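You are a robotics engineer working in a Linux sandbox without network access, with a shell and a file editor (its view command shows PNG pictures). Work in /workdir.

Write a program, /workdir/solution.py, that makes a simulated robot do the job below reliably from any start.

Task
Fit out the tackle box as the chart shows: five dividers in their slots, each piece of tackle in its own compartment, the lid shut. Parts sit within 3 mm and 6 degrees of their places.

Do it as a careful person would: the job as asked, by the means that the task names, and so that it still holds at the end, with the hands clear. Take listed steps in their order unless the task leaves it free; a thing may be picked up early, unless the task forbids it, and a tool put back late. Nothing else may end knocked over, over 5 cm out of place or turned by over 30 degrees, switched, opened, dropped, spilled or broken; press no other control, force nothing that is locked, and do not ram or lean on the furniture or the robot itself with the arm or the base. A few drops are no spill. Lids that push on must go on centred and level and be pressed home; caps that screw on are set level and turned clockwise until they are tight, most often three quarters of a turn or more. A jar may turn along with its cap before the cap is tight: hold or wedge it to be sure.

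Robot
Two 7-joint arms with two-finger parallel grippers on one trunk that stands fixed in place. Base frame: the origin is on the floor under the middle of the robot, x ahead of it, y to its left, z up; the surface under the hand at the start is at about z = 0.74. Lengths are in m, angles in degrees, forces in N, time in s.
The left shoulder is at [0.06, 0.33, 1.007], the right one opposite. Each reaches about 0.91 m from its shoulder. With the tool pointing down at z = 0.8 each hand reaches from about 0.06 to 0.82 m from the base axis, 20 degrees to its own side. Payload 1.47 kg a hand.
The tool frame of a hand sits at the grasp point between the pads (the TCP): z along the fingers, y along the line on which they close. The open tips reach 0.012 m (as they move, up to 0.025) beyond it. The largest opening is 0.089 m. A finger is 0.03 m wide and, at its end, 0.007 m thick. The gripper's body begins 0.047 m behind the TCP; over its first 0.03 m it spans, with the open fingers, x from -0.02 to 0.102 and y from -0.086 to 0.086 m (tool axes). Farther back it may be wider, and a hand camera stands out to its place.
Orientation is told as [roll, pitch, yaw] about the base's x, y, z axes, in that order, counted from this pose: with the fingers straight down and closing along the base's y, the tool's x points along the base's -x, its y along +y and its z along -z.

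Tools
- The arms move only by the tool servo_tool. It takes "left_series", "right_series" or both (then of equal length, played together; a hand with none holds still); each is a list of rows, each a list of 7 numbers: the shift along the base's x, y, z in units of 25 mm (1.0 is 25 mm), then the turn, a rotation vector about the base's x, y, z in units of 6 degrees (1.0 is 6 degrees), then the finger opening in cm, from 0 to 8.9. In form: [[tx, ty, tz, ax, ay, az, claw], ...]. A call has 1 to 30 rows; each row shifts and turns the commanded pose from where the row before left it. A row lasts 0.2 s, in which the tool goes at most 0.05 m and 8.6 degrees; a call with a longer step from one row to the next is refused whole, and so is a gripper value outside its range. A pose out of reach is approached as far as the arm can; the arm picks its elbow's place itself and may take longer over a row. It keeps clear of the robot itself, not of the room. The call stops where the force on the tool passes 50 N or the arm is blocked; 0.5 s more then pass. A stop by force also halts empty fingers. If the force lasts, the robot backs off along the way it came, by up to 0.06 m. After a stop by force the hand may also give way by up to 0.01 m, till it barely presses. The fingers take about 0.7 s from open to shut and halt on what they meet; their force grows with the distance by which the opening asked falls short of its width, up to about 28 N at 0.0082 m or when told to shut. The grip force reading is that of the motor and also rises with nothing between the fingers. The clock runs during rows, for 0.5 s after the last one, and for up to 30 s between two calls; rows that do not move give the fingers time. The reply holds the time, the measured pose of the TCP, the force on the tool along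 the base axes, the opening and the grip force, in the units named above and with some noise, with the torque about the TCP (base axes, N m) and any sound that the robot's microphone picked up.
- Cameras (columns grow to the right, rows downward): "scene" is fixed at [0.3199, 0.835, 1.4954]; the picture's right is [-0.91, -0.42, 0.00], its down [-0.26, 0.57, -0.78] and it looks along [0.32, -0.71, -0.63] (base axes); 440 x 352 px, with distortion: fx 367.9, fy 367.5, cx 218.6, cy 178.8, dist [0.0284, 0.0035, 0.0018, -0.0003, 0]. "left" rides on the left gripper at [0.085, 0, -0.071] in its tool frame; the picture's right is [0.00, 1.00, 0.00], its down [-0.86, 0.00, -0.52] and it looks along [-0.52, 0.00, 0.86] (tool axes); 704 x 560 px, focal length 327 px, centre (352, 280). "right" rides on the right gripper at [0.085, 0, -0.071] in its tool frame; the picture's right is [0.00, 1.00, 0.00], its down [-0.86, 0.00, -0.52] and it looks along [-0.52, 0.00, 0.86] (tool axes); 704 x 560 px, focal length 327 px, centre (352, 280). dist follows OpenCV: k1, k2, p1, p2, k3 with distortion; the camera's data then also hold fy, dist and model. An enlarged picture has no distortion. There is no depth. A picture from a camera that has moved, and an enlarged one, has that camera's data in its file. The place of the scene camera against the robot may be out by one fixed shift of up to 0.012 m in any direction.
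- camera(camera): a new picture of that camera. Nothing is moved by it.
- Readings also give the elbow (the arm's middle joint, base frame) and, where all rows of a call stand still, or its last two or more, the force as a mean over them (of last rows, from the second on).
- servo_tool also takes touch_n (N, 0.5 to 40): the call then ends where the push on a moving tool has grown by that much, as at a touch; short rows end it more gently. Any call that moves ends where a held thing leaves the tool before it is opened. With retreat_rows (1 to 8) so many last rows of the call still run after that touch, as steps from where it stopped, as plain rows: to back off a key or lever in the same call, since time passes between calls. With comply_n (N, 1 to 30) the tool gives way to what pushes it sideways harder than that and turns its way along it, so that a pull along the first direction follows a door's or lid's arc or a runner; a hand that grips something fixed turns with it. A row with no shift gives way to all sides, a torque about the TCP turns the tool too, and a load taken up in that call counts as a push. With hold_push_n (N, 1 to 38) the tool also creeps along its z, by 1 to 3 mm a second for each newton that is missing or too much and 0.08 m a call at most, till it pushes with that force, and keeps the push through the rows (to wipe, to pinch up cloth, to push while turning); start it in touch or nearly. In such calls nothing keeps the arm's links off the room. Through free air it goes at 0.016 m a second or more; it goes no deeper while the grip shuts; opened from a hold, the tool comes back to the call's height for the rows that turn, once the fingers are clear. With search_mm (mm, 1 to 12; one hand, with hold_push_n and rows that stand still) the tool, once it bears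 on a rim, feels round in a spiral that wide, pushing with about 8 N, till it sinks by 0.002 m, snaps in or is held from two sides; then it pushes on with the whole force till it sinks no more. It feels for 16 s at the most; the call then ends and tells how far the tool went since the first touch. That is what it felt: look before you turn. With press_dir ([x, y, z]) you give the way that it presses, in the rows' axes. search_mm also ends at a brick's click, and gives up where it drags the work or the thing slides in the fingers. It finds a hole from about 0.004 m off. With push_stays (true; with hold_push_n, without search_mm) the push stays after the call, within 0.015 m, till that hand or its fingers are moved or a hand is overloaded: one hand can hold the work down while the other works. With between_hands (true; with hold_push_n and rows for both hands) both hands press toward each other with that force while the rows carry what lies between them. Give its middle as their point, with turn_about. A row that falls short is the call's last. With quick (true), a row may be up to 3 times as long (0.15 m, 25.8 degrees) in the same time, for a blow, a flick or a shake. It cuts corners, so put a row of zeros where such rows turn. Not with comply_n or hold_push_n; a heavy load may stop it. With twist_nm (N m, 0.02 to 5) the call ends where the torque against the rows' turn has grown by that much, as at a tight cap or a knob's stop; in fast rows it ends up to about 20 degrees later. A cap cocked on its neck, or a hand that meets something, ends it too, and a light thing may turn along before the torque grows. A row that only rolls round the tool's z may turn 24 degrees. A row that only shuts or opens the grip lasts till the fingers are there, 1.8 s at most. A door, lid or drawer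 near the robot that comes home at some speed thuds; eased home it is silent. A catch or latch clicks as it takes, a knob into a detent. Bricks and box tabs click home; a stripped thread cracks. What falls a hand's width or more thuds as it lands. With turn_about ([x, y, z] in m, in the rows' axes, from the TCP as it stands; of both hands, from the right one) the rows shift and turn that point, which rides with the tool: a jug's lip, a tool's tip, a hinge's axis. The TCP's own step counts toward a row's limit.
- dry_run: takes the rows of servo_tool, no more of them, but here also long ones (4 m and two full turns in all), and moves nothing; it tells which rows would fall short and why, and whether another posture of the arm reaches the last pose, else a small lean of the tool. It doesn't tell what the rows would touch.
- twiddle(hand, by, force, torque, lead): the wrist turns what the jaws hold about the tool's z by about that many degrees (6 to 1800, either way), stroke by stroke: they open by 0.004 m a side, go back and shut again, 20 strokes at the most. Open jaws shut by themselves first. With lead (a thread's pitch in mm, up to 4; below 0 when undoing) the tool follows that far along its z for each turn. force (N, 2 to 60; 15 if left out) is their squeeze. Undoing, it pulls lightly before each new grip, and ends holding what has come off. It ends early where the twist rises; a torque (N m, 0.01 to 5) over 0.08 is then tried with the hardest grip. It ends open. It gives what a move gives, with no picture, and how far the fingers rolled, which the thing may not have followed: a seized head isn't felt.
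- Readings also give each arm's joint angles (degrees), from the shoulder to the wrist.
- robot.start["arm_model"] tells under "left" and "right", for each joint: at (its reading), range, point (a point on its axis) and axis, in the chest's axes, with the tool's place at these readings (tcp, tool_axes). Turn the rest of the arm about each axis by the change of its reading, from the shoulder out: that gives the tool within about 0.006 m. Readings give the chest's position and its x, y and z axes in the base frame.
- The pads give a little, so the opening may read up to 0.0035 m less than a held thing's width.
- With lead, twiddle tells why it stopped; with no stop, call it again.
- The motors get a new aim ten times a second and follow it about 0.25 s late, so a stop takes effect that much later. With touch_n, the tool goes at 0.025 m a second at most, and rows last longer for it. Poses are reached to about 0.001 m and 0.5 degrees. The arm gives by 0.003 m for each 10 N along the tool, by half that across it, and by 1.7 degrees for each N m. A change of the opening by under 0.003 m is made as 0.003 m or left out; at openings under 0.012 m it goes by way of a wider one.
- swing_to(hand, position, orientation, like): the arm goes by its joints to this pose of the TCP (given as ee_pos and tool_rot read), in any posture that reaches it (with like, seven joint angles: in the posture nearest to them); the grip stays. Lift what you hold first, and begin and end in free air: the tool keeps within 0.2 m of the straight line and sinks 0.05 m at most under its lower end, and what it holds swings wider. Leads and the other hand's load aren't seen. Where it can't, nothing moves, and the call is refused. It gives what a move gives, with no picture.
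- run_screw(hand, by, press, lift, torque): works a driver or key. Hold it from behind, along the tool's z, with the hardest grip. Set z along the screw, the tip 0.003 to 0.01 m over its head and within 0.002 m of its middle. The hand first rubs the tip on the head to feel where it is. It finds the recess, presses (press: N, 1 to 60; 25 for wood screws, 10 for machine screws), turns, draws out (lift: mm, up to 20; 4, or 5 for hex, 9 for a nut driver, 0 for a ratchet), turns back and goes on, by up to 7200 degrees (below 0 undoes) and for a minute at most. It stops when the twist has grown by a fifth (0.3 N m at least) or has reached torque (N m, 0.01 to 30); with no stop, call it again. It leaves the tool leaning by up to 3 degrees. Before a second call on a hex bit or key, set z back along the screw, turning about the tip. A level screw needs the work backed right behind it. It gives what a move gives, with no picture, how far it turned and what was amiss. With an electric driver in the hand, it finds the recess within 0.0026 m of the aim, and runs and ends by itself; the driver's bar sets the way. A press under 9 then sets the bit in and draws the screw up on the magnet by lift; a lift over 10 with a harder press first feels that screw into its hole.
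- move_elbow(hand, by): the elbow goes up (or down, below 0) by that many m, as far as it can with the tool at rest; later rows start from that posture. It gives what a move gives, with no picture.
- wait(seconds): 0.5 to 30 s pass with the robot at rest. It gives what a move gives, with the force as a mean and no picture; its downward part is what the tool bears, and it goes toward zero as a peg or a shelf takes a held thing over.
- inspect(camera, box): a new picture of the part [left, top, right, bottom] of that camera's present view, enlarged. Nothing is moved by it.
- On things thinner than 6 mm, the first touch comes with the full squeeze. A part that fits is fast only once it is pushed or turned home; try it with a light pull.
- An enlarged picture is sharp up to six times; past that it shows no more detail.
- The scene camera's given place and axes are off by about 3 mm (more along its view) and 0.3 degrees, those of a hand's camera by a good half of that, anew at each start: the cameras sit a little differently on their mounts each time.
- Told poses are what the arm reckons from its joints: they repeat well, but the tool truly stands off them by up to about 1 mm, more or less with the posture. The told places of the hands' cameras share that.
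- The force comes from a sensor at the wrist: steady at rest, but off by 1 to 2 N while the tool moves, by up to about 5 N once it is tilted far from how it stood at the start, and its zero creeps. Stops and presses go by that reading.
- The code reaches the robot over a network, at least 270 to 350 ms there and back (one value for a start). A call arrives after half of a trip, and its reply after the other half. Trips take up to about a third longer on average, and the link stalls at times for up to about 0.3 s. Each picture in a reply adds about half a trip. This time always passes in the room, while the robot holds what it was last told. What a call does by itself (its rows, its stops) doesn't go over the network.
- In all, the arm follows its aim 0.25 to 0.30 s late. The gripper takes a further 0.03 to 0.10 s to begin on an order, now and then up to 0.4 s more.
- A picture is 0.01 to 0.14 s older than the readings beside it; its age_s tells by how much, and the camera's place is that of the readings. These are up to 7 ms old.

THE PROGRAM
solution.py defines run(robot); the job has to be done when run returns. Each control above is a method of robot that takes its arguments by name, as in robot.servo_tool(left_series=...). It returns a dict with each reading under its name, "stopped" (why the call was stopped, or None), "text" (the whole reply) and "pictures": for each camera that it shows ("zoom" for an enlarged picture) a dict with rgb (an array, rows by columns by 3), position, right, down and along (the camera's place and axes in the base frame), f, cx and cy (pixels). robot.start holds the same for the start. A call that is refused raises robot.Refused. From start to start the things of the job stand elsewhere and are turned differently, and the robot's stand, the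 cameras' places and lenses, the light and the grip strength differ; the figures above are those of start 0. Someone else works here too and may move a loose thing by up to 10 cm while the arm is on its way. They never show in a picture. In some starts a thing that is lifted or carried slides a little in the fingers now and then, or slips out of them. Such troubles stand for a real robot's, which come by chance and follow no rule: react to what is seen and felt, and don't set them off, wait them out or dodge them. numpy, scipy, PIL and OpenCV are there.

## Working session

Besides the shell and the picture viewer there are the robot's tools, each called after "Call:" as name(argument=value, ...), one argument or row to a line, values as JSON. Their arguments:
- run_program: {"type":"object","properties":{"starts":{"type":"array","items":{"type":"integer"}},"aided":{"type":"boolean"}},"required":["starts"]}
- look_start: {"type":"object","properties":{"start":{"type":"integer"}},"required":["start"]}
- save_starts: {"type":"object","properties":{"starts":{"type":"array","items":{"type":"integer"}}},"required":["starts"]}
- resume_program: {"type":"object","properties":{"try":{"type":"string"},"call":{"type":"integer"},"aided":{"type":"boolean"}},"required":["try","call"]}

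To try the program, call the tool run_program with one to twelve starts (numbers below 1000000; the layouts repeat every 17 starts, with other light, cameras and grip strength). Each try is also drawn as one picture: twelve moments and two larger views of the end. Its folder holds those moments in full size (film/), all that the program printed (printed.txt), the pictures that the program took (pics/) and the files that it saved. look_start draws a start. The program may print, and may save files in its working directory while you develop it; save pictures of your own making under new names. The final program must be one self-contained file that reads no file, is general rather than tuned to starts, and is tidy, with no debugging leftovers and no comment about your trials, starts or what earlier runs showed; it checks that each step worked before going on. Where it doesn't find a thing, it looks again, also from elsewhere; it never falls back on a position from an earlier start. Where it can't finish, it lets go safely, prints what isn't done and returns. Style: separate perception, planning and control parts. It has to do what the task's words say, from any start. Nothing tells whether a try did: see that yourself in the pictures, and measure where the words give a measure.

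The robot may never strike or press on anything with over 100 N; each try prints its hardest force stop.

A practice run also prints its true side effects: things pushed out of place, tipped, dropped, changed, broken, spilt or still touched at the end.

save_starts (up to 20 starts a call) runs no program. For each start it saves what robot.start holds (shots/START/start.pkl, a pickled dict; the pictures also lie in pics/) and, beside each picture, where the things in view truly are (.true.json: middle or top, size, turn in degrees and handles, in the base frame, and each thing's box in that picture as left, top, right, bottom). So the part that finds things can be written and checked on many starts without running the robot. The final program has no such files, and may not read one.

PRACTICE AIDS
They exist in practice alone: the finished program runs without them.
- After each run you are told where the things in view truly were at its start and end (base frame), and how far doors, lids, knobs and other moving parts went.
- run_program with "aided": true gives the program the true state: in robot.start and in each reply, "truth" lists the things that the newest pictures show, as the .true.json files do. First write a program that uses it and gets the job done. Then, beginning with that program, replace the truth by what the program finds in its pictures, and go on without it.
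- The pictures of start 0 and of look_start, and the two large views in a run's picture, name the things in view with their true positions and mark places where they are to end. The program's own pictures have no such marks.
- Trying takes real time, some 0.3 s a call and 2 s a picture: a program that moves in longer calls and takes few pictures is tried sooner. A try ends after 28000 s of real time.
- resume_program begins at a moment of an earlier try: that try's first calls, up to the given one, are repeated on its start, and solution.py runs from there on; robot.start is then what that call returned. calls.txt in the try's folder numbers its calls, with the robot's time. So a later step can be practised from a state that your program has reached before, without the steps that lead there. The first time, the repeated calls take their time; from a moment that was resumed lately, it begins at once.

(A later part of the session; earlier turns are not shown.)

```bash
cd /workdir && cat src/j_plan.py src/k_scene.py
```

```text
# ======================================================================================================================
# Planning
# ======================================================================================================================

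@dataclass(frozen=True, eq=False)
class Reach:
    """What one arm can reach, from its model."""
    shoulder: np.ndarray
    length: float
    wrist_back: float
    wrist_aside: float
    sign: int

    @staticmethod
    def of(readings, side):
        model = readings["arm_model"][side]
        points = np.array(model["point"])
        wrist = Pose(np.array(model["tcp"]), np.array(model["tool_axes"]).T).local(points[5])
        length = np.linalg.norm(points[3] - points[1]) + np.linalg.norm(points[5] - points[3])
        return Reach(points[1] + readings["chest position"], length, -wrist[2], np.hypot(*wrist[:2]),
                     1 if side == "left" else -1)

    def spare(self, tool):
        """How much farther the arm could stretch at that pose."""
        shoulder = tool.local(self.shoulder)
        return self.length - np.hypot(shoulder[2] + self.wrist_back, np.hypot(*shoulder[:2]) - self.wrist_aside)

    def middle_yaw(self, tool):
        """The yaw at which the last joint is in the middle of its range of nearly one turn."""
        return heading(tool.p - self.wrist_back * tool.R[:, 2] - self.shoulder) + 180 * self.sign

    def within(self, tool, spare=0.02):
        """The pose, drawn toward the shoulder until the arm has that much to spare."""
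        toward = unit((self.shoulder - tool.p) * [1, 1, 0])
        poses = (tool.shifted(toward * way) for way in np.arange(0, 0.4, 0.01))
        return next((pose for pose in poses if self.spare(pose) >= spare), tool)

    def strain(self, tool):
        """A cost for a pose that leans, stretches the arm or winds up the wrist; infinite out of reach."""
        spare = self.spare(tool)
        if spare < 0.012:
            return np.inf
        return ((angle_between(tool.R[:, 2], -UP) / 12) ** 2 + 150 * max(0.035 - spare, 0)
                + max(25 - self.spare_turn(tool), 0) * (0.15 if spare > 0.08 else 0.4))

    def sweep(self, start, yaw, goals, step, turn_step=8.0):
        """Poses along straight moves through the goals, which turn the way round that the last joint allows."""
        poses = []
        for goal in goals:
            lean, (last_lean, last_yaw) = lean_and_yaw(start.R)[0], lean_and_yaw(goal.R)
            last_yaw, middle = yaw + wrap(last_yaw - yaw), self.middle_yaw(goal)
            if abs(last_yaw - middle) > 183 and (abs(last_yaw - yaw) > 20 or np.linalg.norm(goal.p - start.p) > 0.12):
                last_yaw = middle + wrap(last_yaw - middle)
            angle = np.hypot(np.linalg.norm(last_lean - lean), last_yaw - yaw) + 0.3 * np.linalg.norm(last_lean - lean)
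            count = int(np.ceil(max(np.linalg.norm(goal.p - start.p) / step, angle / turn_step, 1)))
            poses += [Pose(start.p + t * (goal.p - start.p),
                           turn(lean + t * (last_lean - lean)) @ spin(yaw + t * (last_yaw - yaw)) @ FINGERS_DOWN)
                      for t in np.arange(1, count + 1) / count]
            start, yaw = goal, last_yaw
        return poses

    def spare_turn(self, tool):
        """How far the tool's yaw is from where the last joint's range ends."""
        return 180 - abs(wrap(lean_and_yaw(tool.R)[1] - self.middle_yaw(tool)))


@lru_cache(maxsize=None)
def _hand_points(gap_mm):
    gap = gap_mm / 1000
    return (np.concatenate([block.surface(0.004) for block in finger_blocks(gap)]),
            np.concatenate([block.surface(0.014) for block in body_blocks(gap)]))


def clearance(points, obstacles, enough=0.03):
    """The least distance of the points from the obstacles, up to enough; below 0 where they overlap."""
    middle = (points.min(0) + points.max(0)) / 2
    radius = np.linalg.norm(points - middle, axis=1).max()
    for obstacle in obstacles:
        if obstacle.distance(middle) - radius < enough:
            enough = min(enough, obstacle.distance(points).min())
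    return float(enough)


def nearby(obstacles, point, radius):
    return [obstacle for obstacle in obstacles if obstacle.distance(point) < radius]


def finger_clearance(tool, gap, obstacles, enough=0.03):
    return clearance(tool.apply(_hand_points(round(gap * 1000))[0]), obstacles, enough)


def body_clearance(tool, gap, obstacles, enough=0.03):
    return clearance(tool.apply(_hand_points(round(gap * 1000))[1]), obstacles, enough)


def hand_clearance(tool, gap, obstacles, enough=0.03):
    return body_clearance(tool, gap, obstacles, finger_clearance(tool, gap, obstacles, enough))


@dataclass
class Scene:
    """What is known of the table at present."""
    box: Pose = None
    lid: float = LID_OPEN
    chart: Chart = None
    board: Pose = None
    rack: Pose = None
    loose: list = field(default_factory=list)
    seated: set = field(default_factory=set)
    packed: set = field(default_factory=set)
    bare: list = field(default_factory=list)

    def screens(self):
        """What may hide a thing from a camera."""
        if self.box is None:
            return []
        return (wall_blocks(self.box) + lid_blocks(self.box, self.lid) + ([self.chart.block] if self.chart else [])
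                + [Block(divider_seat(self.box, *slot), DIVIDER.half) for slot in self.seated])

    def screens_for(self, thing):
        return self.screens() + [Block(other.pose, DIVIDER.half) for other in self.loose_of(DIVIDER) if other is not thing]

    def levels(self, thing):
        """The heights on which a thing may lie where it is."""
        inside = (np.abs(self.box.local(thing.pose.p)[:2]) < BOX_HALF).all()
        return (FLOOR_Z, RIM_Z) if inside else (TABLE_Z, BOARD_Z)

    def is_seated(self, thing):
        return any(thing.pose.apart(divider_seat(self.box, *slot))[0] < 0.012 for slot in self.seated
                   if thing.kind is DIVIDER)

    def obstacles(self, apart_from=None):
        return ([TABLE] + self.screens() + (rib_blocks(self.box) if self.box else [])
                + (board_blocks(self.board) if self.board else [])
                + (rack_blocks(self.rack) if self.rack else [])
                + [thing for thing in self.loose if thing is not apart_from])

    def loose_of(self, kind):
        return [thing for thing in self.loose if thing.kind is kind]

    def note(self, old, new):
        """Puts a new sighting in the place of an old one; either may be None."""
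        self.loose = [thing for thing in self.loose if thing is not old] + ([new] if new else [])


# ---- Ways and viewpoints ---------------------------------------------------------------------------------------------

def plan_route(reach, start, yaw, goal, gap, obstacles, load=None):
    """Poses to pass through to a goal, clear of the obstacles; load holds points of a held thing, in the tool frame."""
    def room(pose):
        free = hand_clearance(pose, gap, obstacles, 0.02)
        return free if load is None else clearance(pose.apply(load), obstacles, free)

    def routes():
        yield [goal]
        for drawn_in, height in product((0.02, 0.1, 0.2), (0.8, 0.85, 0.9, 0.98)):
            height = max(height, min(start.p[2], goal.p[2]))
            yield [*(reach.within(pose.at_height(max(pose.p[2], height)), drawn_in) for pose in (start, goal)), goal]

    wanted, best = min(room(start), room(goal)) - 0.003, (-np.inf, None)
    for route in routes():
        least = np.inf
        for pose in reach.sweep(start, yaw, route, 0.02, 12.0):
            least = min(least, room(pose), 0.02 + reach.spare(pose))
            if least <= best[0]:
                break
        if least >= wanted:
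            return route
        if least > best[0]:
            best = (least, route)
    return best[1] if best[0] > 0 else None


def camera_pose(position, target, above=8.0):
    """The tool pose that has its camera at a position, looking over a target so that the fingers don't hide it."""
    sight = np.asarray(target) - position
    pitch = angle_between(CAMERA.R[:, 2], UP) - angle_between(sight, -UP) - above
    return Pose(np.array(position, float), tool_pose(position, heading(sight), pitch).R) @ Pose(-CAMERA.p)


def close_views(reach, point, yaw, obstacles):
    """Tool poses, best first, from which the camera sees a point from near by, with a yaw near the given one."""
    options = []
    for offset, pitch, roll in product(range(-45, 46, 15), (0, -15, 15, -30), (0, -15, 15)):
        tool = tool_pose(point, yaw + offset, pitch, roll) @ Pose(np.array([0, 0, -0.1]))
        options.append((reach.strain(tool) + abs(offset) / 10, tool))
    for cost, tool in sorted(options, key=lambda option: option[0]):
        camera = (tool @ CAMERA).p
        if (cost < np.inf and hand_clearance(tool, WIDE_OPEN, obstacles) > 0.02
                and all(block.entry(camera, point - camera) > 0.8 for block in obstacles if isinstance(block, Block))):
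            yield cost, tool


def watch_posts(box, sign, bearings):
    """Tool poses at one side of the box, from which the camera sees what is held over it."""
    for bearing in bearings:
        position = box.apply(spin(-sign * bearing) @ [-0.35, 0, 0.15])
        yield camera_pose(position, box.p)


# ---- Taking hold and letting go --------------------------------------------------------------------------------------

@dataclass(frozen=True, eq=False)
class Grasp:
    """A tool pose round a thing, the thing's pose in the tool frame and its width, and the opening to come with."""
    tool: Pose
    held: Pose
    width: float
    opening: float

    @property
    def way_in(self):
        return most_downward(self.tool.R[:, 1])


@dataclass(frozen=True, eq=False)
class Rest:
    """A pose in which a thing may be left, and from how high above it it may be let go."""
    pose: Pose
    cost: float = 0.0
    drop: float = 0.002


@dataclass(frozen=True, eq=False)
class Release:
    """Where to let go of a thing for a rest, and how wide to open."""
    rest: Rest
    tool: Pose
    opening: float


COST_LIMIT = 45.0


def most_downward(closing):
    return unit(closing * closing[2] - UP)


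def closing_lines(thing):
    """The directions along which the fingers may close on a thing, each with the thing's pose to go by."""
    axes, form = thing.pose.R, thing.kind.form
    if form == "plate":
        line = axes[:, 1] if abs(axes[2, 1]) < 0.7 else axes[:, 0]
        return [(line, thing.pose), (-line, thing.pose)]
    axis = axes[:, 0] if form == "long" else axes[:, 2]
    level = unit(cross(UP, axis) + [1e-4, 0, 0] - axis * 1e-4 * axis[0])
    lines = [turn(axis * angle) @ level for angle in range(0, 360, 10 if abs(axis[2]) < 0.7 else 15)]
    return [(line, thing.pose if form == "long" else
             Pose(thing.pose.p, np.column_stack([cross(line, axis), line, axis])))
            for line in lines if abs(line[2]) < 0.55]


def grasp_at(kind, pose, axes, obstacles):
    """The cost of the best grasp with the tool's axes as given, and that grasp; None where the fingers have no room."""
    across = (pose.apply(kind.points) - pose.p) @ axes[:, 1]
    width, middle = np.ptp(across), pose.apply([kind.waist, 0, 0])
    bite = kind.bite if kind.form != "round" or abs(pose.R[2, 2]) > 0.7 else 0.0055
    options = [(abs(aside) * 300 + short * 1500 + (0.018 - play) * 500, aside, short, play) for aside, short, play
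               in product((0, -0.004, 0.004, -0.008, 0.008), (0, 0.0015, 0.003), (0.018, 0.012, 0.007))]
    for cost, aside, short, play in sorted(options):
        tool = Pose(middle + axes @ [aside, 0, bite - short - tip_reach(width)], axes)
        grasp = Grasp(tool, tool.inverse() @ pose, width, width + play)
        if finger_clearance(tool, width, obstacles, 0.002) < 0.0015:
            continue
        if all(finger_clearance(tool.shifted(-back * grasp.way_in), grasp.opening + play / 6, obstacles, 0.002) > 0.0012
               for back in (0, 0.015)):
            room = min(body_clearance(tool.shifted(-back * grasp.way_in), grasp.opening, obstacles) for back in (0, 0.05))
            return (cost + 300 * max(0.015 - room, 0), grasp) if room > 0.005 else None
    return None


def release_at(kind, held, width, rest, obstacles):
    """The cost of letting go as low over a rest as the hand has room for, and that release; None where it has none."""
    lowest, opening = rest.pose @ held.inverse(), width + (0.008 if kind is DIVIDER else 0.004)
    near = nearby(obstacles, rest.pose.p, 0.08)
    for drop in np.arange(0, rest.drop + 1e-6, 0.002):
        tool = lowest.raised(drop)
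        if (finger_clearance(tool, opening, near, 0.002) > 0.001 and finger_clearance(tool, width, near, 0.002) > 0.001
                and all(finger_clearance(tool.raised(up), opening, near, 0.002) > 0.001 for up in (0.008, 0.016))):
            room = body_clearance(tool, opening, obstacles)
            if room > 0.005:
                return 150 * drop + 300 * max(0.012 - room, 0), Release(rest, tool, opening)
    return None


def in_order(options, work_out):
    """Yields (cost, result), cheapest first; work_out gives an option's further cost and its result, or None."""
    ready = []
    for number, (cost, *option) in enumerate(sorted(options, key=lambda option: option[0])):
        if cost == np.inf:
            break
        while ready and ready[0][0] <= cost:
            yield heapq.heappop(ready)[::2]
        worked = work_out(*option)
        if worked:
            heapq.heappush(ready, (cost + worked[0], number, worked[1]))
    yield from (entry[::2] for entry in sorted(ready))


def rest_cost(reach, held, rest):
    return rest.cost + reach.strain((rest.pose @ held.inverse()).raised(rest.drop))


def plan_releases(reach, kind, held, width, rests, obstacles):
    """The ways, best first, to leave a held thing in one of the rests."""
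    return in_order([(rest_cost(reach, held, rest), rest) for rest in rests],
                    lambda rest: release_at(kind, held, width, rest, obstacles))


def tool_turns(reach, thing):
    """The orientations in which the tool may take a thing: each one's cost, the thing's pose and a rough tool pose."""
    for (line, pose), pitch in product(closing_lines(thing), (0, -8, 8, -16, 16, -24, 24, -34, 34, -45, 45)):
        along = turn(line * pitch) @ most_downward(line)
        tool = Pose(pose.p - 0.02 * along, np.column_stack([cross(line, along), line, along]))
        cost = reach.strain(tool.raised(0.02)) + (abs(line[2]) * 6) ** 2 / 2
        if cost < COST_LIMIT:
            yield cost, pose, tool


def plan_grasps(reach, thing, obstacles):
    """The easy grasps of a thing, best first, wherever it is to go."""
    options = sorted(tool_turns(reach, thing), key=lambda option: option[0])[:16]
    return in_order(options, lambda pose, tool: grasp_at(thing.kind, pose, tool.R, obstacles))


def plan_transfers(reach, thing, rests, obstacles):
    """The pairs of a grasp and a release, best first, that bring a thing to one of the rests."""
    kind, options, grasps = thing.kind, [], {}
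    near = nearby(obstacles, thing.pose.p, 0.25)
    for cost, pose, tool in tool_turns(reach, thing):
        held = tool.inverse() @ pose
        options += [(cost + rest_cost(reach, held, rest), pose, tool, rest) for rest in rests
                    if cost + rest.cost < COST_LIMIT and rest.pose.R[2] @ held.R[2] < -0.6]

    def work_out(pose, tool, rest):
        if tool not in grasps:
            grasps[tool] = grasp_at(kind, pose, tool.R, near)
        if grasps[tool]:
            cost, grasp = grasps[tool]
            release = release_at(kind, grasp.held, grasp.width, rest, obstacles)
            return release and (cost + release[0], (grasp, release[1]))

    return in_order([option for option in options if option[0] < COST_LIMIT], work_out)


def compartment_rests(box, cell, kind, any_way_up=False):
    """The ways to lie in a compartment, from exactly as the chart shows it to somewhat tilted."""
    if kind.form == "long":
        turns = [(0.2 * abs(roll) + (pitch / 3) ** 2, spin(90 * cell.head) @ turn([0, pitch, 0]) @ turn([roll, 0, 0]))
                 for roll, pitch in product(range(-30, 31, 10), range(-12, 13, 6))]
    else:
        sides = range(0, 360, 90 if kind is not SPOOL else 180) if any_way_up else (0, 180) if kind is SPOOL else (0,)
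        turns = [((abs(roll) + abs(pitch)) ** 2 / 12, spin(yaw) @ turn([roll, pitch, 0]) @ turn([0, side, 0]))
                 for yaw, side in product(range(0, 360, 90), sides)
                 for roll, pitch in ((0, 0), (8, 0), (-8, 0), (0, 8), (0, -8))]
    return [Rest(kind.resting(box @ Pose(cell.middle, axes), FLOOR_Z + 0.0005), cost, 0.034) for cost, axes in turns]


def slot_rests(box, lane, slot):
    return [Rest(divider_seat(box, lane, slot) @ Pose(R=turn([over, 0, 0]) @ spin(yaw)), 0.0, 0.022)
            for over, yaw in product((0, 180), (0, 180))]


def table_rests(scene, kind, start, apart_from=None, any_way_up=False):
    """Rests on free parts of the table, where both hands can best get at a thing; for dividers, in the rack."""
    obstacles, rests = scene.obstacles(apart_from)[1:], []
    if kind is DIVIDER and scene.rack:
        free = [place for place in rack_places(scene.rack)
                if all(other is apart_from or other.pose.apart(place)[0] > 0.03 for other in scene.loose)]
        rests = [Rest(place @ Pose(R=turn([over, 0, 0]) @ spin(yaw)), 0.0, 0.004)
                 for place, over, yaw in product(free, (0, 180), (0, 180))]
        if not any_way_up:
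            return rests
    ideal, needed, spots = scene.box.apply([-0.16, 0, 0]), kind.half.max() + 0.012, []
    for spot, room in sorted(scene.bare, key=lambda entry: np.linalg.norm(entry[0] - ideal)
                             + 0.4 * np.linalg.norm(entry[0] - start) - 2 * min(entry[1], 0.07)):
        if (room > needed and all(np.linalg.norm(spot - other) > 0.06 for other in spots)
                and clearance(spot + UP * np.array([[0.01], [0.06], [0.12]]), obstacles, 0.1) > needed + 0.03):
            spots.append(spot)
            if len(spots) == 3:
                break
    for (number, spot), yaw in product(enumerate(spots), range(0, 360, 45)):
        if kind.form == "long":
            head = scene.chart.compartments[kind].head
            turns = [(abs(wrap(yaw - 90 * head)) / 45 + (pitch / 4) ** 2 + abs(roll) / 5, turn([0, pitch, 0]) @ turn([roll, 0, 0]))
                     for pitch, roll in product((0, -10, 10, -20, 20), (0, -15, 15))]
        elif kind.form == "round":
            turns = [(cost, turn([0, side, 0])) for cost, side in ((0, 0), (12, 90), (12, 270), (0 if kind is SPOOL else 24, 180))]
        else:
            turns = [(10, turn([side, 0, 0])) for side in (90, 270)]
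        rests += [Rest(kind.resting(level_pose(*spot, scene.box.yaw + yaw) @ Pose(R=axes), TABLE_Z), cost + 2 * number, 0.012)
                  for cost, axes in turns]
    return rests


def lies_in(thing, box, cell):
    """Whether a thing lies down in a compartment."""
    points = box.local(thing.pose.apply(thing.kind.points)) - cell.middle
    return (np.abs(points[:, :2]) < cell.half + 0.005).all() and points[:, 2].max() < 0.003
```

```bash
cd /workdir && cat src/l_moves.py src/m_control.py
```

```text
def is_alike(tool, other):
    shift, angle = tool.apart(other)
    return shift < 0.012 and angle < 12


def hover_pose(tool, load, height):
    """The tool pose raised until both its fingers and its load are that high over the rim."""
    lowest = min((tool @ load.pose).apply(load.kind.points)[:, 2].min(),
                 tool.apply(_hand_points(round(load.width * 1000))[0])[:, 2].min())
    return tool.raised(max(RIM_Z + height - lowest, 0.002))


def tilted_entry(seated, load, box):
    """Tool poses that lead a divider into its slot.

    It fits its lane too closely to go straight in. One corner dips in first, well clear of the front wall, and is
    brought up against that wall; then the divider is turned upright and goes down.
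    """
    divider, back, hinge = seated @ load.pose, box.R[:, 0], box.R[:, 1]
    corner = divider.p - DIVIDER.half[0] * back - DIVIDER.half[2] * UP

    def pose(inward, height, tilt):
        return seated.turned_about(corner, -tilt * hinge).shifted(inward * back + (box.p[2] + height - corner[2]) * UP)

    stages = [pose(0.0018, 0.005, 8), pose(0.0018, -0.003, 8), pose(-0.0009, -0.0035, 8), pose(-0.0012, -0.004, 0),
              pose(-0.0005, -0.009, 0)]
    return [stage for stage in stages for _ in range(2)] + [seated.shifted(-0.0005 * back)]


def plan_shoves(reach, thing, obstacles, bare):
    """Pairs of poses, best first, between which the shut fingers push a thing to where it can be gripped."""
    kind, near = thing.kind, nearby(obstacles, thing.pose.p, 0.3)
    points, waist = thing.pose.apply(kind.points), thing.pose.apply([kind.waist, 0, 0])
    low, top = points[:, 2].min(), points[:, 2].max()
    upper = points[points[:, 2] > low + 0.002]
    first = thing.pose.yaw + 90 if kind.form == "long" else 0
    ways = (0, 180, 25, -25, 155, 205) if kind.form == "long" else range(0, 360, 30)
    options = []
    for way, length in product(ways, (0.02, 0.035, 0.05)):
        along = spin(first + way)[:, 0]
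        moved = replace(thing, pose=thing.pose.shifted(along * length))
        if (any(clearance(upper + along * part, near) < 0 for part in np.arange(0.005, length + 0.01, 0.005))
                or not any(np.linalg.norm((spot - moved.pose.p)[:2]) < room + 0.03 for spot, room in bare)):
            continue
        ease = next(plan_grasps(reach, moved, near), None)
        if ease is None:
            continue
        for yaw, pitch, roll in product(range(0, 360, 90), *[(0, -12, 12, -24, 24, -36, 36)] * 2):
            tool = tool_pose(waist + 0.025 * UP, first + way + yaw, pitch, roll)
            options.append((ease[0] + 100 * length + abs(wrap(way, 180)) / 10 + reach.strain(tool), tool, along, length))

    def work_out(tool, along, length):
        fingers = tool.apply(_hand_points(0)[0])
        for height in np.arange(low + 0.003, top - 0.0025, 0.001):
            lowered = fingers + (height - fingers[:, 2].min()) * UP
            front = lowered[lowered[:, 2] < top]
            front = front[front @ along > (front @ along).max() - 0.002].mean(0)
            shift = (waist - front) * [1, 1, 0] + (lowered[0] - fingers[0])
            start = next((tool.shifted(shift - back * along) for back in np.arange(0, 0.05, 0.001)
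                          if finger_clearance(tool.shifted(shift - back * along), 0.0, [thing]) > 0.004), None)
            path = [start.shifted(along * part) for part in np.linspace(0, length + 0.004, 5)] + [start.raised(0.03)]
            if all(finger_clearance(pose, 0.0, near) > 0.001 and body_clearance(pose, 0.0, near) > 0.006 for pose in path):
                return 300 * (height - low), (start, path[-2])
        return None

    return (result for _, result in in_order([option for option in options if option[0] < 40], work_out))


def fork_pose(box, angle, lean, side_lean, yaw, gap, offset):
    """The tool pose with the lid's tab between the fingers, offset from their middle toward the far finger.

    The fingers close across the hinge. They lean forward, toward the box, and sideways about their closing line.
    """
    axes = box.R @ turn([0, -lean, 0]) @ turn([side_lean, 0, 0]) @ spin(yaw) @ FINGERS_DOWN
    far, forward = box.R @ turn([0, -lean, 0]) @ [1, 0, 0], box.R @ turn([0, -lean, 0]) @ -UP
    tips = np.array([[side * 0.015, 0, tip_reach(gap)] for side in (-1, 1)]) @ axes.T
    leading = tips[np.argmax(tips @ forward)] * min(abs(side_lean) / 20, 0.6) + tips.mean(0) * max(
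        1 - abs(side_lean) / 20, 0.4)
    depth = np.interp(angle, (15, 60), (0.009, 0.013)) - ((tips - leading) @ forward).max()
    tab = lid_frame(box, angle).apply([-TAB_END, 0, 0.0015])
    return Pose(tab + depth * forward - offset * far - leading, axes)


def plan_lid_ways(reach, box, angle):
    """Costs and lists of (tool pose, opening) that lead the lid from an angle to shut.

    The far finger draws the lid past the upright; from there on it rests on the near finger.
    """
    angles = [angle, *np.arange(angle, 12, -2.5), *np.arange(12, -2.5, -1.5)]
    for first, last, side, yaw in product((10, 20, 30, 40), (55, 42), (0, 15, 30), (-90, 90)):
        way = []
        for number, now in enumerate(angles):
            lean = np.interp(now, (10, 80, 110), (last, max(first - 10, 15), first))
            gap = np.interp(now, (88, 118), (0.018, 0.085 if first > 15 else 0.06))
            offset = np.interp(now, (66, 76), (-1, 1)) * (gap / 2 - 0.003) - (0.01 if number == 0 else 0)
            way.append((fork_pose(box, now, lean, -side * reach.sign, yaw, gap, offset), gap))
        if hand_clearance(*way[0], lid_blocks(box, angle)) > 0.003:
            strains = [reach.strain(pose) - (angle_between(pose.R[:, 2], -UP) / 12) ** 2 for pose, _ in way[::5]]
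            if max(strains) < np.inf:
                yield max(strains) + first / 6 + side / 6 + (55 - last) / 6, way

# ======================================================================================================================
# Control
# ======================================================================================================================

ROW_SHIFT, ROW_TURN, MAX_ROWS = 0.025, 6.0, 30


class Setback(Exception):
    """A step that didn't work out; the job goes on from what is seen next."""


class Rig:
    """The robot with its latest readings and its two hands."""

    def __init__(self, robot):
        self.robot = robot
        self.readings = dict(robot.start)
        self.left, self.right = Hand(self, "left"), Hand(self, "right")

    def call(self, control, **arguments):
        try:
            reply = getattr(self.robot, control)(**arguments)
        except self.robot.Refused as refusal:
            raise Setback(f"{control} was refused: {refusal}") from refusal
        if control != "dry_run":
            self.readings.update(reply)
        return reply


class Hand:
    """One arm with its gripper and camera."""

    def __init__(self, rig, side):
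        self.rig, self.side = rig, side
        self.sign = 1 if side == "left" else -1
        self.reach = Reach.of(rig.readings, side)
        self.first_picture = rig.readings["pictures"].get(side) or self.picture()
        self.white = white_point(self.first_picture)
        self.mount_error = Pose()
        self.asked_gap = WIDE_OPEN
        self.load = None

    def reading(self, name):
        return self.rig.readings[f"{self.side}_{name}"]

    @property
    def other(self):
        return self.rig.right if self is self.rig.left else self.rig.left

    @property
    def pose(self):
        angles = Rotation.from_euler("xyz", self.reading("tool_rot"), degrees=True)
        return Pose(np.array(self.reading("ee_pos"), float), angles.as_matrix() @ FINGERS_DOWN)

    @property
    def gap(self):
        return float(self.reading("finger_gap"))

    @property
    def blocks(self):
        return hand_blocks(self.pose, self.gap)

    @property
    def wound_yaw(self):
        """The tool's yaw, counted on through full turns as the last joint counts it."""
        expected = heading(self.pose.p - self.reading("elbow")) + self.sign * (180 + self.reading("joint angles")[6])
        return expected + wrap(lean_and_yaw(self.pose.R)[1] - expected)

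    def picture(self):
        return self.rig.call("camera", camera=self.side)["pictures"][self.side]

    def look(self, at=None, zoom=1.0):
        """A new view; with a zoom, of the part of the picture round a point."""
        if at is None:
            picture = self.picture()
        else:
            size = np.array(self.first_picture["rgb"].shape[1::-1])
            local = (self.pose @ CAMERA).local(at)
            middle = local[:2] / local[2] * self.first_picture["f"] + size / 2
            corner = np.clip(middle - size / zoom / 2, 0, size - size / zoom)
            box = [int(value) for value in (*corner, *(corner + size / zoom))]
            picture = self.rig.call("inspect", camera=self.side, box=box)["pictures"]["zoom"]
        return View(picture, self.mount_error, self.white, self.blocks + self.other.blocks)

    def rows(self, poses, gaps):
        return [[*map(float, (end.p - start.p) / ROW_SHIFT), *map(float, turn_vector(end.R @ start.R.T) / ROW_TURN),
                 100 * float(min(gap, WIDE_OPEN))] for start, end, gap in zip([self.pose, *poses], poses, gaps)]

    def play(self, poses, gaps, **options):
        """Goes through the poses, one a row; gives why it was stopped, or None."""
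        for first in range(0, len(poses), MAX_ROWS):
            rows = self.rows(poses[first:first + MAX_ROWS], gaps[first:first + MAX_ROWS])
            self.asked_gap = rows[-1][-1] / 100
            reply = self.rig.call("servo_tool", **{f"{self.side}_series": rows}, **options)
            if reply["stopped"] or self.pose.apart(poses[first + len(rows) - 1])[0] > 0.008:
                return reply["stopped"] or "the arm fell short"
        return None

    def move(self, *goals, gap=None, step=0.04, **options):
        poses = self.reach.sweep(self.pose, self.wound_yaw, goals, step, min(7.5, step * 400))
        return self.play(poses, [self.asked_gap if gap is None else gap] * len(poses), **options)

    def grip(self, gap):
        self.play([self.pose], [gap])

    def can_reach(self, *goals):
        poses = self.reach.sweep(self.pose, self.wound_yaw, goals, 0.3, 60.0)
        reply = self.rig.call("dry_run", **{f"{self.side}_series": self.rows(poses, [self.asked_gap] * len(poses))})
        return "fall short" not in reply["text"]

    def holds(self, width):
        """Whether the shut fingers have stopped on a thing of about that width."""
        return max(0.6 * width - 0.002, 0.0012) < self.gap < width + 0.005


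class Mover:
    """Takes the hands from place to place round what stands on the table."""

    def __init__(self, rig, scene):
        self.rig, self.scene = rig, scene

    def route(self, hand, goal, gap):
        obstacles = self.scene.obstacles() + [block.grown(0.015) for block in hand.other.blocks]
        load = None if hand.load is None else hand.load.pose.apply(hand.load.kind.skin)
        return plan_route(hand.reach, hand.pose, hand.wound_yaw, goal, max(gap, hand.gap), obstacles, load)

    def travel(self, hand, goal, gap=None):
        gap = hand.asked_gap if gap is None else gap
        if hand_clearance(goal, gap, hand.other.blocks, 0.05) < 0.04 and hand.other.load is None:
            self.park(hand.other)
        for _ in range(2):
            route = self.route(hand, goal, gap)
            if route is None:
                raise Setback(f"the {hand.side} hand has no free way")
            stopped = hand.move(*route, gap=gap)
            if hand.load is not None and not hand.holds(hand.load.width):
                raise Setback(f"the {hand.load.kind.name} slipped out")
            shift, angle = hand.pose.apart(goal)
            if shift < 0.004 and angle < 3:
                return
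            if stopped and "short" not in stopped:
                break
        raise Setback(f"the {hand.side} hand didn't arrive: {stopped}")

    def travel_to_any(self, hand, goals, gap=None, tries=6):
        """Goes to the first of the goals that the arm can reach, and gives it."""
        for goal in islice(goals, tries):
            route = self.route(hand, goal, hand.gap if gap is None else gap)
            if route and hand.can_reach(*route):
                self.travel(hand, goal, gap)
                return goal
        raise Setback(f"the {hand.side} hand can't get where it should")

    def park(self, hand):
        home = tool_pose([0.36, 0.46 * hand.sign, 1.0], 40 * hand.sign)
        if hand.pose.apart(home)[0] > 0.02:
            self.travel(hand, home)

    def post(self, hand, bearings):
        """Brings a hand to where its camera watches the box."""
        posts = list(watch_posts(self.scene.box, hand.sign, bearings))
        if all(hand.pose.apart(post)[0] > 0.04 for post in posts):
            self.travel_to_any(hand, posts, WIDE_OPEN)
```

```bash
cd /workdir && cat src/n_scout.py src/p_handle.py
```

```text
class Scout:
    """Moves the cameras about and keeps the scene up to date with what they show."""

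    def __init__(self, mover):
        self.mover, self.rig, self.scene = mover, mover.rig, mover.scene
        self.offset = Pose()

    def look_from(self, hand, pose):
        self.mover.travel(hand, hand.reach.within(pose), WIDE_OPEN)
        return hand.look()

    def views_from(self, hand, poses):
        """A view from each of the poses that the hand gets to."""
        for pose in poses:
            try:
                yield self.look_from(hand, pose)
            except Setback:
                continue

    # ---- Box and chart

    def find_box(self):
        for hand in (self.rig.left, self.rig.right):
            self.mover.park(hand.other)
            places = ((0.45, 0.06), (0.35, 0.0), (0.55, 0.1), (0.45, 0.3))
            for view in self.views_from(hand, (tool_pose([x, y * hand.sign, 1.05]) for x, y in places)):
                box = find_box(view)
                if box is not None:
                    self.scene.box = box.at_height(RIM_Z)
                    return
        raise Setback("the box wasn't found")

    def calibrate(self, hand):
        """Learns how the hand's camera sits on its mount, from views of the box at several turns of the wrist."""
        self.mover.park(hand.other)
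        for height in (0.17, 0.2, 0.15):
            over = self.scene.box.apply([-0.04, 0.04 * hand.sign, height])
            poses = [tool_pose(over, yaw * hand.sign, pitch) for yaw, pitch in ((0, 0), (60, 10), (130, 0))]
            views = list(self.views_from(hand, poses))
            boxes = [follow_box(view, self.scene.box) for view in views]
            if len(views) == len(poses) and all(box is not None and box.apart(boxes[0])[0] < 0.015 for box in boxes):
                error, box = calibrate_mount(views, boxes)
                if rims_agree(views, box):
                    hand.mount_error, self.scene.box = error, box
                    return
            self.scene.box = next((box.at_height(RIM_Z) for box in boxes[::-1] if box is not None), self.scene.box)
        raise Setback(f"the {hand.side} camera couldn't be set against the box")

    def read_chart(self):
        x, y = self.scene.box.p[:2]
        for hand in (self.rig.left, self.rig.right):
            poses = (tool_pose([max(x - back, 0.38), y + aside * hand.sign, 1.02], yaw * hand.sign, pitch)
                     for back, aside, yaw, pitch in ((0.1, 0.29, 5, -40), (0.15, 0.36, -8, -32), (0.05, 0.24, 18, -45),
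                                                     (0.1, 0.29, 40, -40), (0.15, 0.1, -10, -40)))
            for view in self.views_from(hand, poses):
                self.scene.chart = read_chart(view)
                if self.scene.chart:
                    return
        raise Setback("the chart couldn't be read")

    def check_box(self, hand):
        """Takes the box's pose from a view of this hand, as it stands."""
        view = hand.look()
        box = follow_box(view, self.scene.box)
        if box is not None:
            self.scene.box = box.at_height(RIM_Z)
        return view, box

    def watch(self, hand, point, zoom):
        """Views of a point over the box from a hand and from its partner, both in terms of the first hand's arm.

        The arms reckon their places slightly differently; the box, which both cameras see, ties them together.
        """
        far_view, far_box = self.check_box(hand.other)
        view, box = self.check_box(hand)
        if box is None and far_box is None:
            raise Setback("the box is out of sight")
        if box is not None and far_box is not None and box.apart(far_box)[0] < 0.008:
            offset = box @ far_box.inverse()
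            self.offset = offset if hand is self.rig.left else offset.inverse()
        offset = self.offset if hand is self.rig.left else self.offset.inverse()
        self.scene.box = box if box is not None else offset @ far_box
        if zoom:
            far_view = hand.other.look(point, zoom)
        far_view.camera = offset @ far_view.camera
        return [far_view, view]

    # ---- Loose things

    def survey(self, hand, kinds, wide=False):
        """Looks over the hand's side of the table for things of these kinds, and for the boards."""
        scene, turn_out = self.scene, 25 * hand.sign
        places = [(0.36, 0.14, 0), (0.36, 0.40, 0), (0.6, 0.40, 0), (0.58, 0.2, 0), (0.62, 0.28, -15)]
        if wide:
            places = [(0.3, 0.02, 0), (0.5, 0.0, 0), (0.6, 0.12, -20), (0.45, 0.28, 0), (0.66, 0.42, -15),
                      (0.45, 0.55, 0), (0.28, 0.3, 10)]
            turn_out = 60 * hand.sign
        views = list(self.views_from(hand, (tool_pose([x, y * hand.sign, 1.0], turn_out * (1 - abs(pitch) / 20), pitch)
                                            for x, y, pitch in places)))
        self.note_boards(views)
        scene.bare = [spot for spot in scene.bare if spot[0][1] * hand.sign < 0] + bare_table(views)
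        for kind in kinds:
            self.note_things(views, kind)

    def note_boards(self, views):
        for name, kind in (("board", BOARD), ("rack", RACK)):
            found = find_board(views, kind, self.scene.screens())
            if found:
                setattr(self.scene, name, found.pose)

    def note_things(self, views, kind):
        """Brings the loose things of a kind up to date with the views."""
        scene = self.scene
        found = search_thing(views, kind, scene.screens())
        found = [replace(thing, views=()) for thing in found]
        if kind is DIVIDER and scene.rack:
            found = [replace(thing, views=thing.views[-1:])
                     for thing in racked_dividers(views, scene.rack, scene.screens())] + found
        room = DIVIDER_COUNT - len(scene.seated) if kind is DIVIDER else 1
        found = distinct([thing for thing in found if thing.match > 0.55 and not scene.is_seated(thing)])[:room]
        known = [thing for thing in scene.loose_of(kind) if not is_gone(views, thing, scene.screens())]
        scene.loose = [thing for thing in scene.loose if thing.kind is not kind] + distinct(found + known)[:room]

    def search(self, kind):
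        """Looks for a thing over ever more of the table."""
        hands = (self.rig.left, self.rig.right) if kind is DIVIDER else (self.rig.right, self.rig.left)
        for hand, wide in ((hands[0], False), (hands[0], True), (hands[1], False), (hands[1], True)):
            if self.scene.loose_of(kind):
                break
            self.survey(hand, [kind], wide)
        if not self.scene.loose_of(kind):
            raise Setback(f"the {kind.name} wasn't found")

    def inspect(self, hand, thing):
        """A close sighting of a thing from two sides."""
        scene, views, taken = self.scene, [], []
        for _ in range(4):
            yaws = [yaw for yaw in range(0, 360, 45) if not taken or abs(wrap(yaw - taken[-1])) > 80]
            options = [(cost + abs(wrap(yaw - hand.wound_yaw)) / 60 + 3 * (yaw in taken), yaw, tool) for yaw in yaws
                       for cost, tool in islice(close_views(hand.reach, thing.pose.p, yaw, scene.obstacles(thing)), 1)]
            options.sort(key=lambda option: option[0])
            goal = self.mover.travel_to_any(hand, [option[2] for option in options], WIDE_OPEN)
            taken.append(next(yaw for _, yaw, tool in options if tool is goal))
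            views = [*views[-1:], hand.look()]
            seen = sight_again(views, thing, scene.screens_for(thing))
            if seen is None and len(views) > 1:
                views = views[-1:]
                seen = sight_again(views, thing, scene.screens_for(thing))
            if seen is None:
                continue
            near = seen.pose.apart(thing.pose)[0] < 0.04
            if len(views) > 1 and near:
                self.refine_boards(views)
                seen = settle(views, seen, scene.levels(seen), scene.screens_for(thing))
            scene.note(thing, seen)
            thing = seen
            if len(views) > 1 and near:
                return thing
        scene.note(thing, None)
        raise Setback(f"the {thing.kind.name} isn't where it was")

    def refine_boards(self, views):
        for name, kind in (("board", BOARD), ("rack", RACK)):
            pose = getattr(self.scene, name)
            if pose is not None and any(view.faces(pose.p, 0.0) for view in views):
                seen = fit_thing(views, kind, pose, np.array([3, 3, 0.1, 0.1, 0.1, 1]), self.scene.screens())
                if seen.match > 0.65:
                    setattr(self.scene, name, seen.pose)

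    def confirm(self, hand, thing):
        """The sighting refined by a view from where the hand stands, or None if the thing is no longer just there."""
        view, screens = hand.look(), self.scene.screens_for(thing)
        now = fit_thing([view], thing.kind, thing.pose, slack_of(thing.kind, [view]), screens, (0.006, 0.004))
        shift, angle = now.pose.apart(thing.pose)
        if now.match < 0.45 or shift > 0.004 or (angle > 8 and thing.kind.form != "round"):
            return None
        seen = fit_lying([*thing.views[-2:], view], thing.kind, thing.pose, screens)
        self.scene.note(thing, seen)
        return seen

    def in_hand(self, hand):
        """Measures the box, and how the thing sits between the fingers."""
        load, tool = hand.load, hand.pose
        views = self.watch(hand, (tool @ load.pose).p, 3.0 if load.kind is DIVIDER else 2.0)
        seen = fit_thing(views, load.kind, tool @ load.pose, np.array([8, 0.7, 8, 1.5, 10, 1.5]), self.scene.screens(),
                         (0.012, 0.005, 0.0025), tool.R)
        if seen.match > 0.5:
            hand.load = replace(load, pose=tool.inverse() @ seen.pose)
        return seen.match > 0.5

    def views_of_box(self, hand, point):
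        """Views of a place in the box from two sides, with the box's pose brought up to date."""
        views = []
        for yaw in (70, 200):
            for _ in range(2):
                above = point + [0, 0, 0.05]
                options = close_views(hand.reach, above, self.scene.box.yaw + yaw * hand.sign, self.scene.obstacles())
                self.mover.travel_to_any(hand, (tool for _, tool in options), WIDE_OPEN)
                before = self.scene.box
                view, _ = self.check_box(hand)
                if self.scene.box.apart(before)[0] < 0.005:
                    break
                point, views = self.scene.box.apply(before.local(point)), []
            views.append(view)
        return views

@dataclass(frozen=True, eq=False)
class Load:
    """A thing in a hand: its pose in the tool frame and its width between the fingers."""
    kind: Kind
    pose: Pose
    width: float


class Handler:
    """Picks things up, puts them down and works the lid."""

    def __init__(self, scout):
        self.scout, self.mover, self.rig, self.scene = scout, scout.mover, scout.rig, scout.scene
        self.failed = []

    def choose(self, hand, thing, rests):
        """The best grasp and release for bringing a thing to one of the rests that hasn't failed before, or None."""
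        plans = plan_transfers(hand.reach, thing, rests, self.scene.obstacles(thing))
        refused = []
        for _, (grasp, release) in islice(plans, 200):
            if any(is_alike(grasp.tool, tool) for tool in self.failed + refused):
                continue
            if hand.can_reach(hand.reach.within(grasp.tool.raised(0.1)), grasp.tool, grasp.tool.raised(0.06),
                              release.tool.raised(0.05), release.tool):
                return grasp, release
            refused.append(grasp.tool)
            if len(refused) > 10:
                break
        return None

    def pick(self, hand, thing, grasp):
        """Takes a thing and lifts it."""
        scene, kind = self.scene, thing.kind
        self.mover.travel(hand, grasp.tool.shifted(-0.065 * grasp.way_in), max(grasp.opening, 0.05))
        seen = self.scout.confirm(hand, thing)
        if seen is None:
            scene.note(thing, replace(thing, views=()))
            raise Setback(f"the {kind.name} has moved")
        tool = seen.pose @ thing.pose.inverse() @ grasp.tool
        hand.grip(grasp.opening)
        stopped = hand.move(tool.shifted(-0.03 * grasp.way_in), touch_n=12) or hand.move(tool, step=0.005, touch_n=6)
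        blocked = stopped and hand.pose.apart(tool)[0] > 0.003
        if stopped and not blocked:
            hand.move(hand.pose.shifted(-0.001 * grasp.way_in))
        if not blocked:
            hand.grip(0.0)
        if blocked or not hand.holds(grasp.width):
            hand.grip(grasp.opening)
            hand.move(tool.shifted(-0.06 * grasp.way_in), step=0.02)
            scene.note(seen, replace(seen, views=()))
            self.failed.append(grasp.tool)
            raise Setback(f"the fingers {'were blocked at' if blocked else 'missed'} the {kind.name}")
        held = hand.pose.inverse() @ seen.pose
        hand.load = Load(kind, held.shifted([0, -(held.apply([kind.waist, 0, 0]))[1], 0]), grasp.width)
        scene.note(seen, None)
        hand.move(hand.pose.shifted(-0.015 * grasp.way_in), hand.pose.shifted(-0.05 * grasp.way_in), step=0.012)
        if not hand.holds(grasp.width):
            raise Setback(f"the {kind.name} slipped out")

    def best_release(self, hand, rests):
        load = hand.load
        for _, release in plan_releases(hand.reach, load.kind, load.pose, load.width, rests, self.scene.obstacles()):
            return release
        raise Setback(f"the {load.kind.name} can't be put down as it sits in the fingers")

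    def line_up(self, hand, rests_in):
        """Holds the load over its place in the box until measuring both no longer changes the plan."""
        release = self.best_release(hand, rests_in(self.scene.box))
        for _ in range(4):
            hover = hover_pose(release.tool, hand.load, 0.014)
            self.mover.travel(hand, hover)
            measured = self.scout.in_hand(hand)
            release = self.best_release(hand, rests_in(self.scene.box))
            shift, angle = hover_pose(release.tool, hand.load, 0.014).apart(hover)
            if shift < 0.005 and angle < 4 and (measured or hand.load.kind is not DIVIDER):
                return release
        raise Setback(f"the {hand.load.kind.name} couldn't be lined up with its place")

    def put_in_box(self, hand, rests_in):
        """Lowers the load into its place in the box and lets go; gives the pose in which it should now rest."""
        for _ in range(4):
            release, load = self.line_up(hand, rests_in), hand.load
            way = (tilted_entry(release.tool, load, self.scene.box) if load.kind is DIVIDER
                   else [hover_pose(release.tool, load, 0.004), release.tool])
            hand.move(*way, step=0.005, touch_n=6)
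            if not hand.holds(load.width):
                raise Setback(f"the {load.kind.name} slipped out")
            if hand.pose.p[2] < release.tool.p[2] + 0.003:
                self.let_go(hand, release.opening)
                return release.rest.pose
            hand.move(hand.pose.at_height(hover_pose(release.tool, load, 0.014).p[2]), step=0.01)
        raise Setback(f"the {hand.load.kind.name} didn't go in")

    def put_on_table(self, hand, rests):
        release, load = self.best_release(hand, rests), hand.load
        self.mover.travel(hand, release.tool.raised(0.025))
        hand.move(release.tool, step=0.005, touch_n=5)
        left_at = hand.pose @ load.pose
        self.let_go(hand, release.opening + 0.006)
        self.scene.note(None, Sighting(load.kind, left_at, 1.0))

    @staticmethod
    def let_go(hand, opening):
        hand.grip(opening)
        hand.load = None
        hand.move(hand.pose.raised(0.01), hand.pose.raised(0.055), step=0.012)

    def shove(self, hand, thing):
        """Pushes a thing that can't be gripped where it lies a little way into the open."""
        scene = self.scene
        for start, end in islice(plan_shoves(hand.reach, thing, scene.obstacles(thing), scene.bare), 8):
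            if not any(is_alike(start, tool) for tool in self.failed) and hand.can_reach(start.raised(0.05), start, end):
                self.failed.append(start)
                self.mover.travel(hand, start.raised(0.04), 0.0)
                scene.note(thing, replace(thing, views=()))
                if not hand.move(start, step=0.005, touch_n=5):
                    hand.move(end, step=0.005, touch_n=8)
                back = hand.pose.shifted(0.003 * unit(start.p - end.p))
                hand.move(back, back.raised(0.05), step=0.012)
                return True
        return False

    def shut_lid(self):
        """Takes the lid's tab between the open fingers, leads it over and eases it down."""
        scene = self.scene
        options = sorted(((cost, hand.side, way) for hand in (self.rig.left, self.rig.right)
                          for cost, way in plan_lid_ways(hand.reach, scene.box, scene.lid)), key=lambda one: one[:2])
        for _, side, way in options[:12]:
            hand = getattr(self.rig, side)
            entry = way[0][0] @ Pose(np.array([0, 0, -0.05]))
            if hand.can_reach(hand.reach.within(entry.raised(0.03)), *(pose for pose, _ in way[::4]), way[-1][0]):
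                break
        else:
            raise Setback("the lid is out of reach")
        self.mover.post(hand.other, (90, 75, 60))
        self.mover.travel(hand, entry, way[0][1])
        before = scene.box
        self.scout.watch(hand, None, None)
        if scene.box.apart(before)[0] > 0.008:
            raise Setback("the box has moved")
        poses, gaps = [scene.box @ before.inverse() @ pose for pose, _ in way], [gap for _, gap in way]
        stopped = hand.move(poses[0], step=0.006, touch_n=4) or hand.play(poses[1:], gaps[1:], touch_n=10)
        if stopped:
            hand.grip(hand.gap + 0.01)
        hand.move(hand.pose @ Pose(np.array([0, 0, -0.05])), step=0.01)
```

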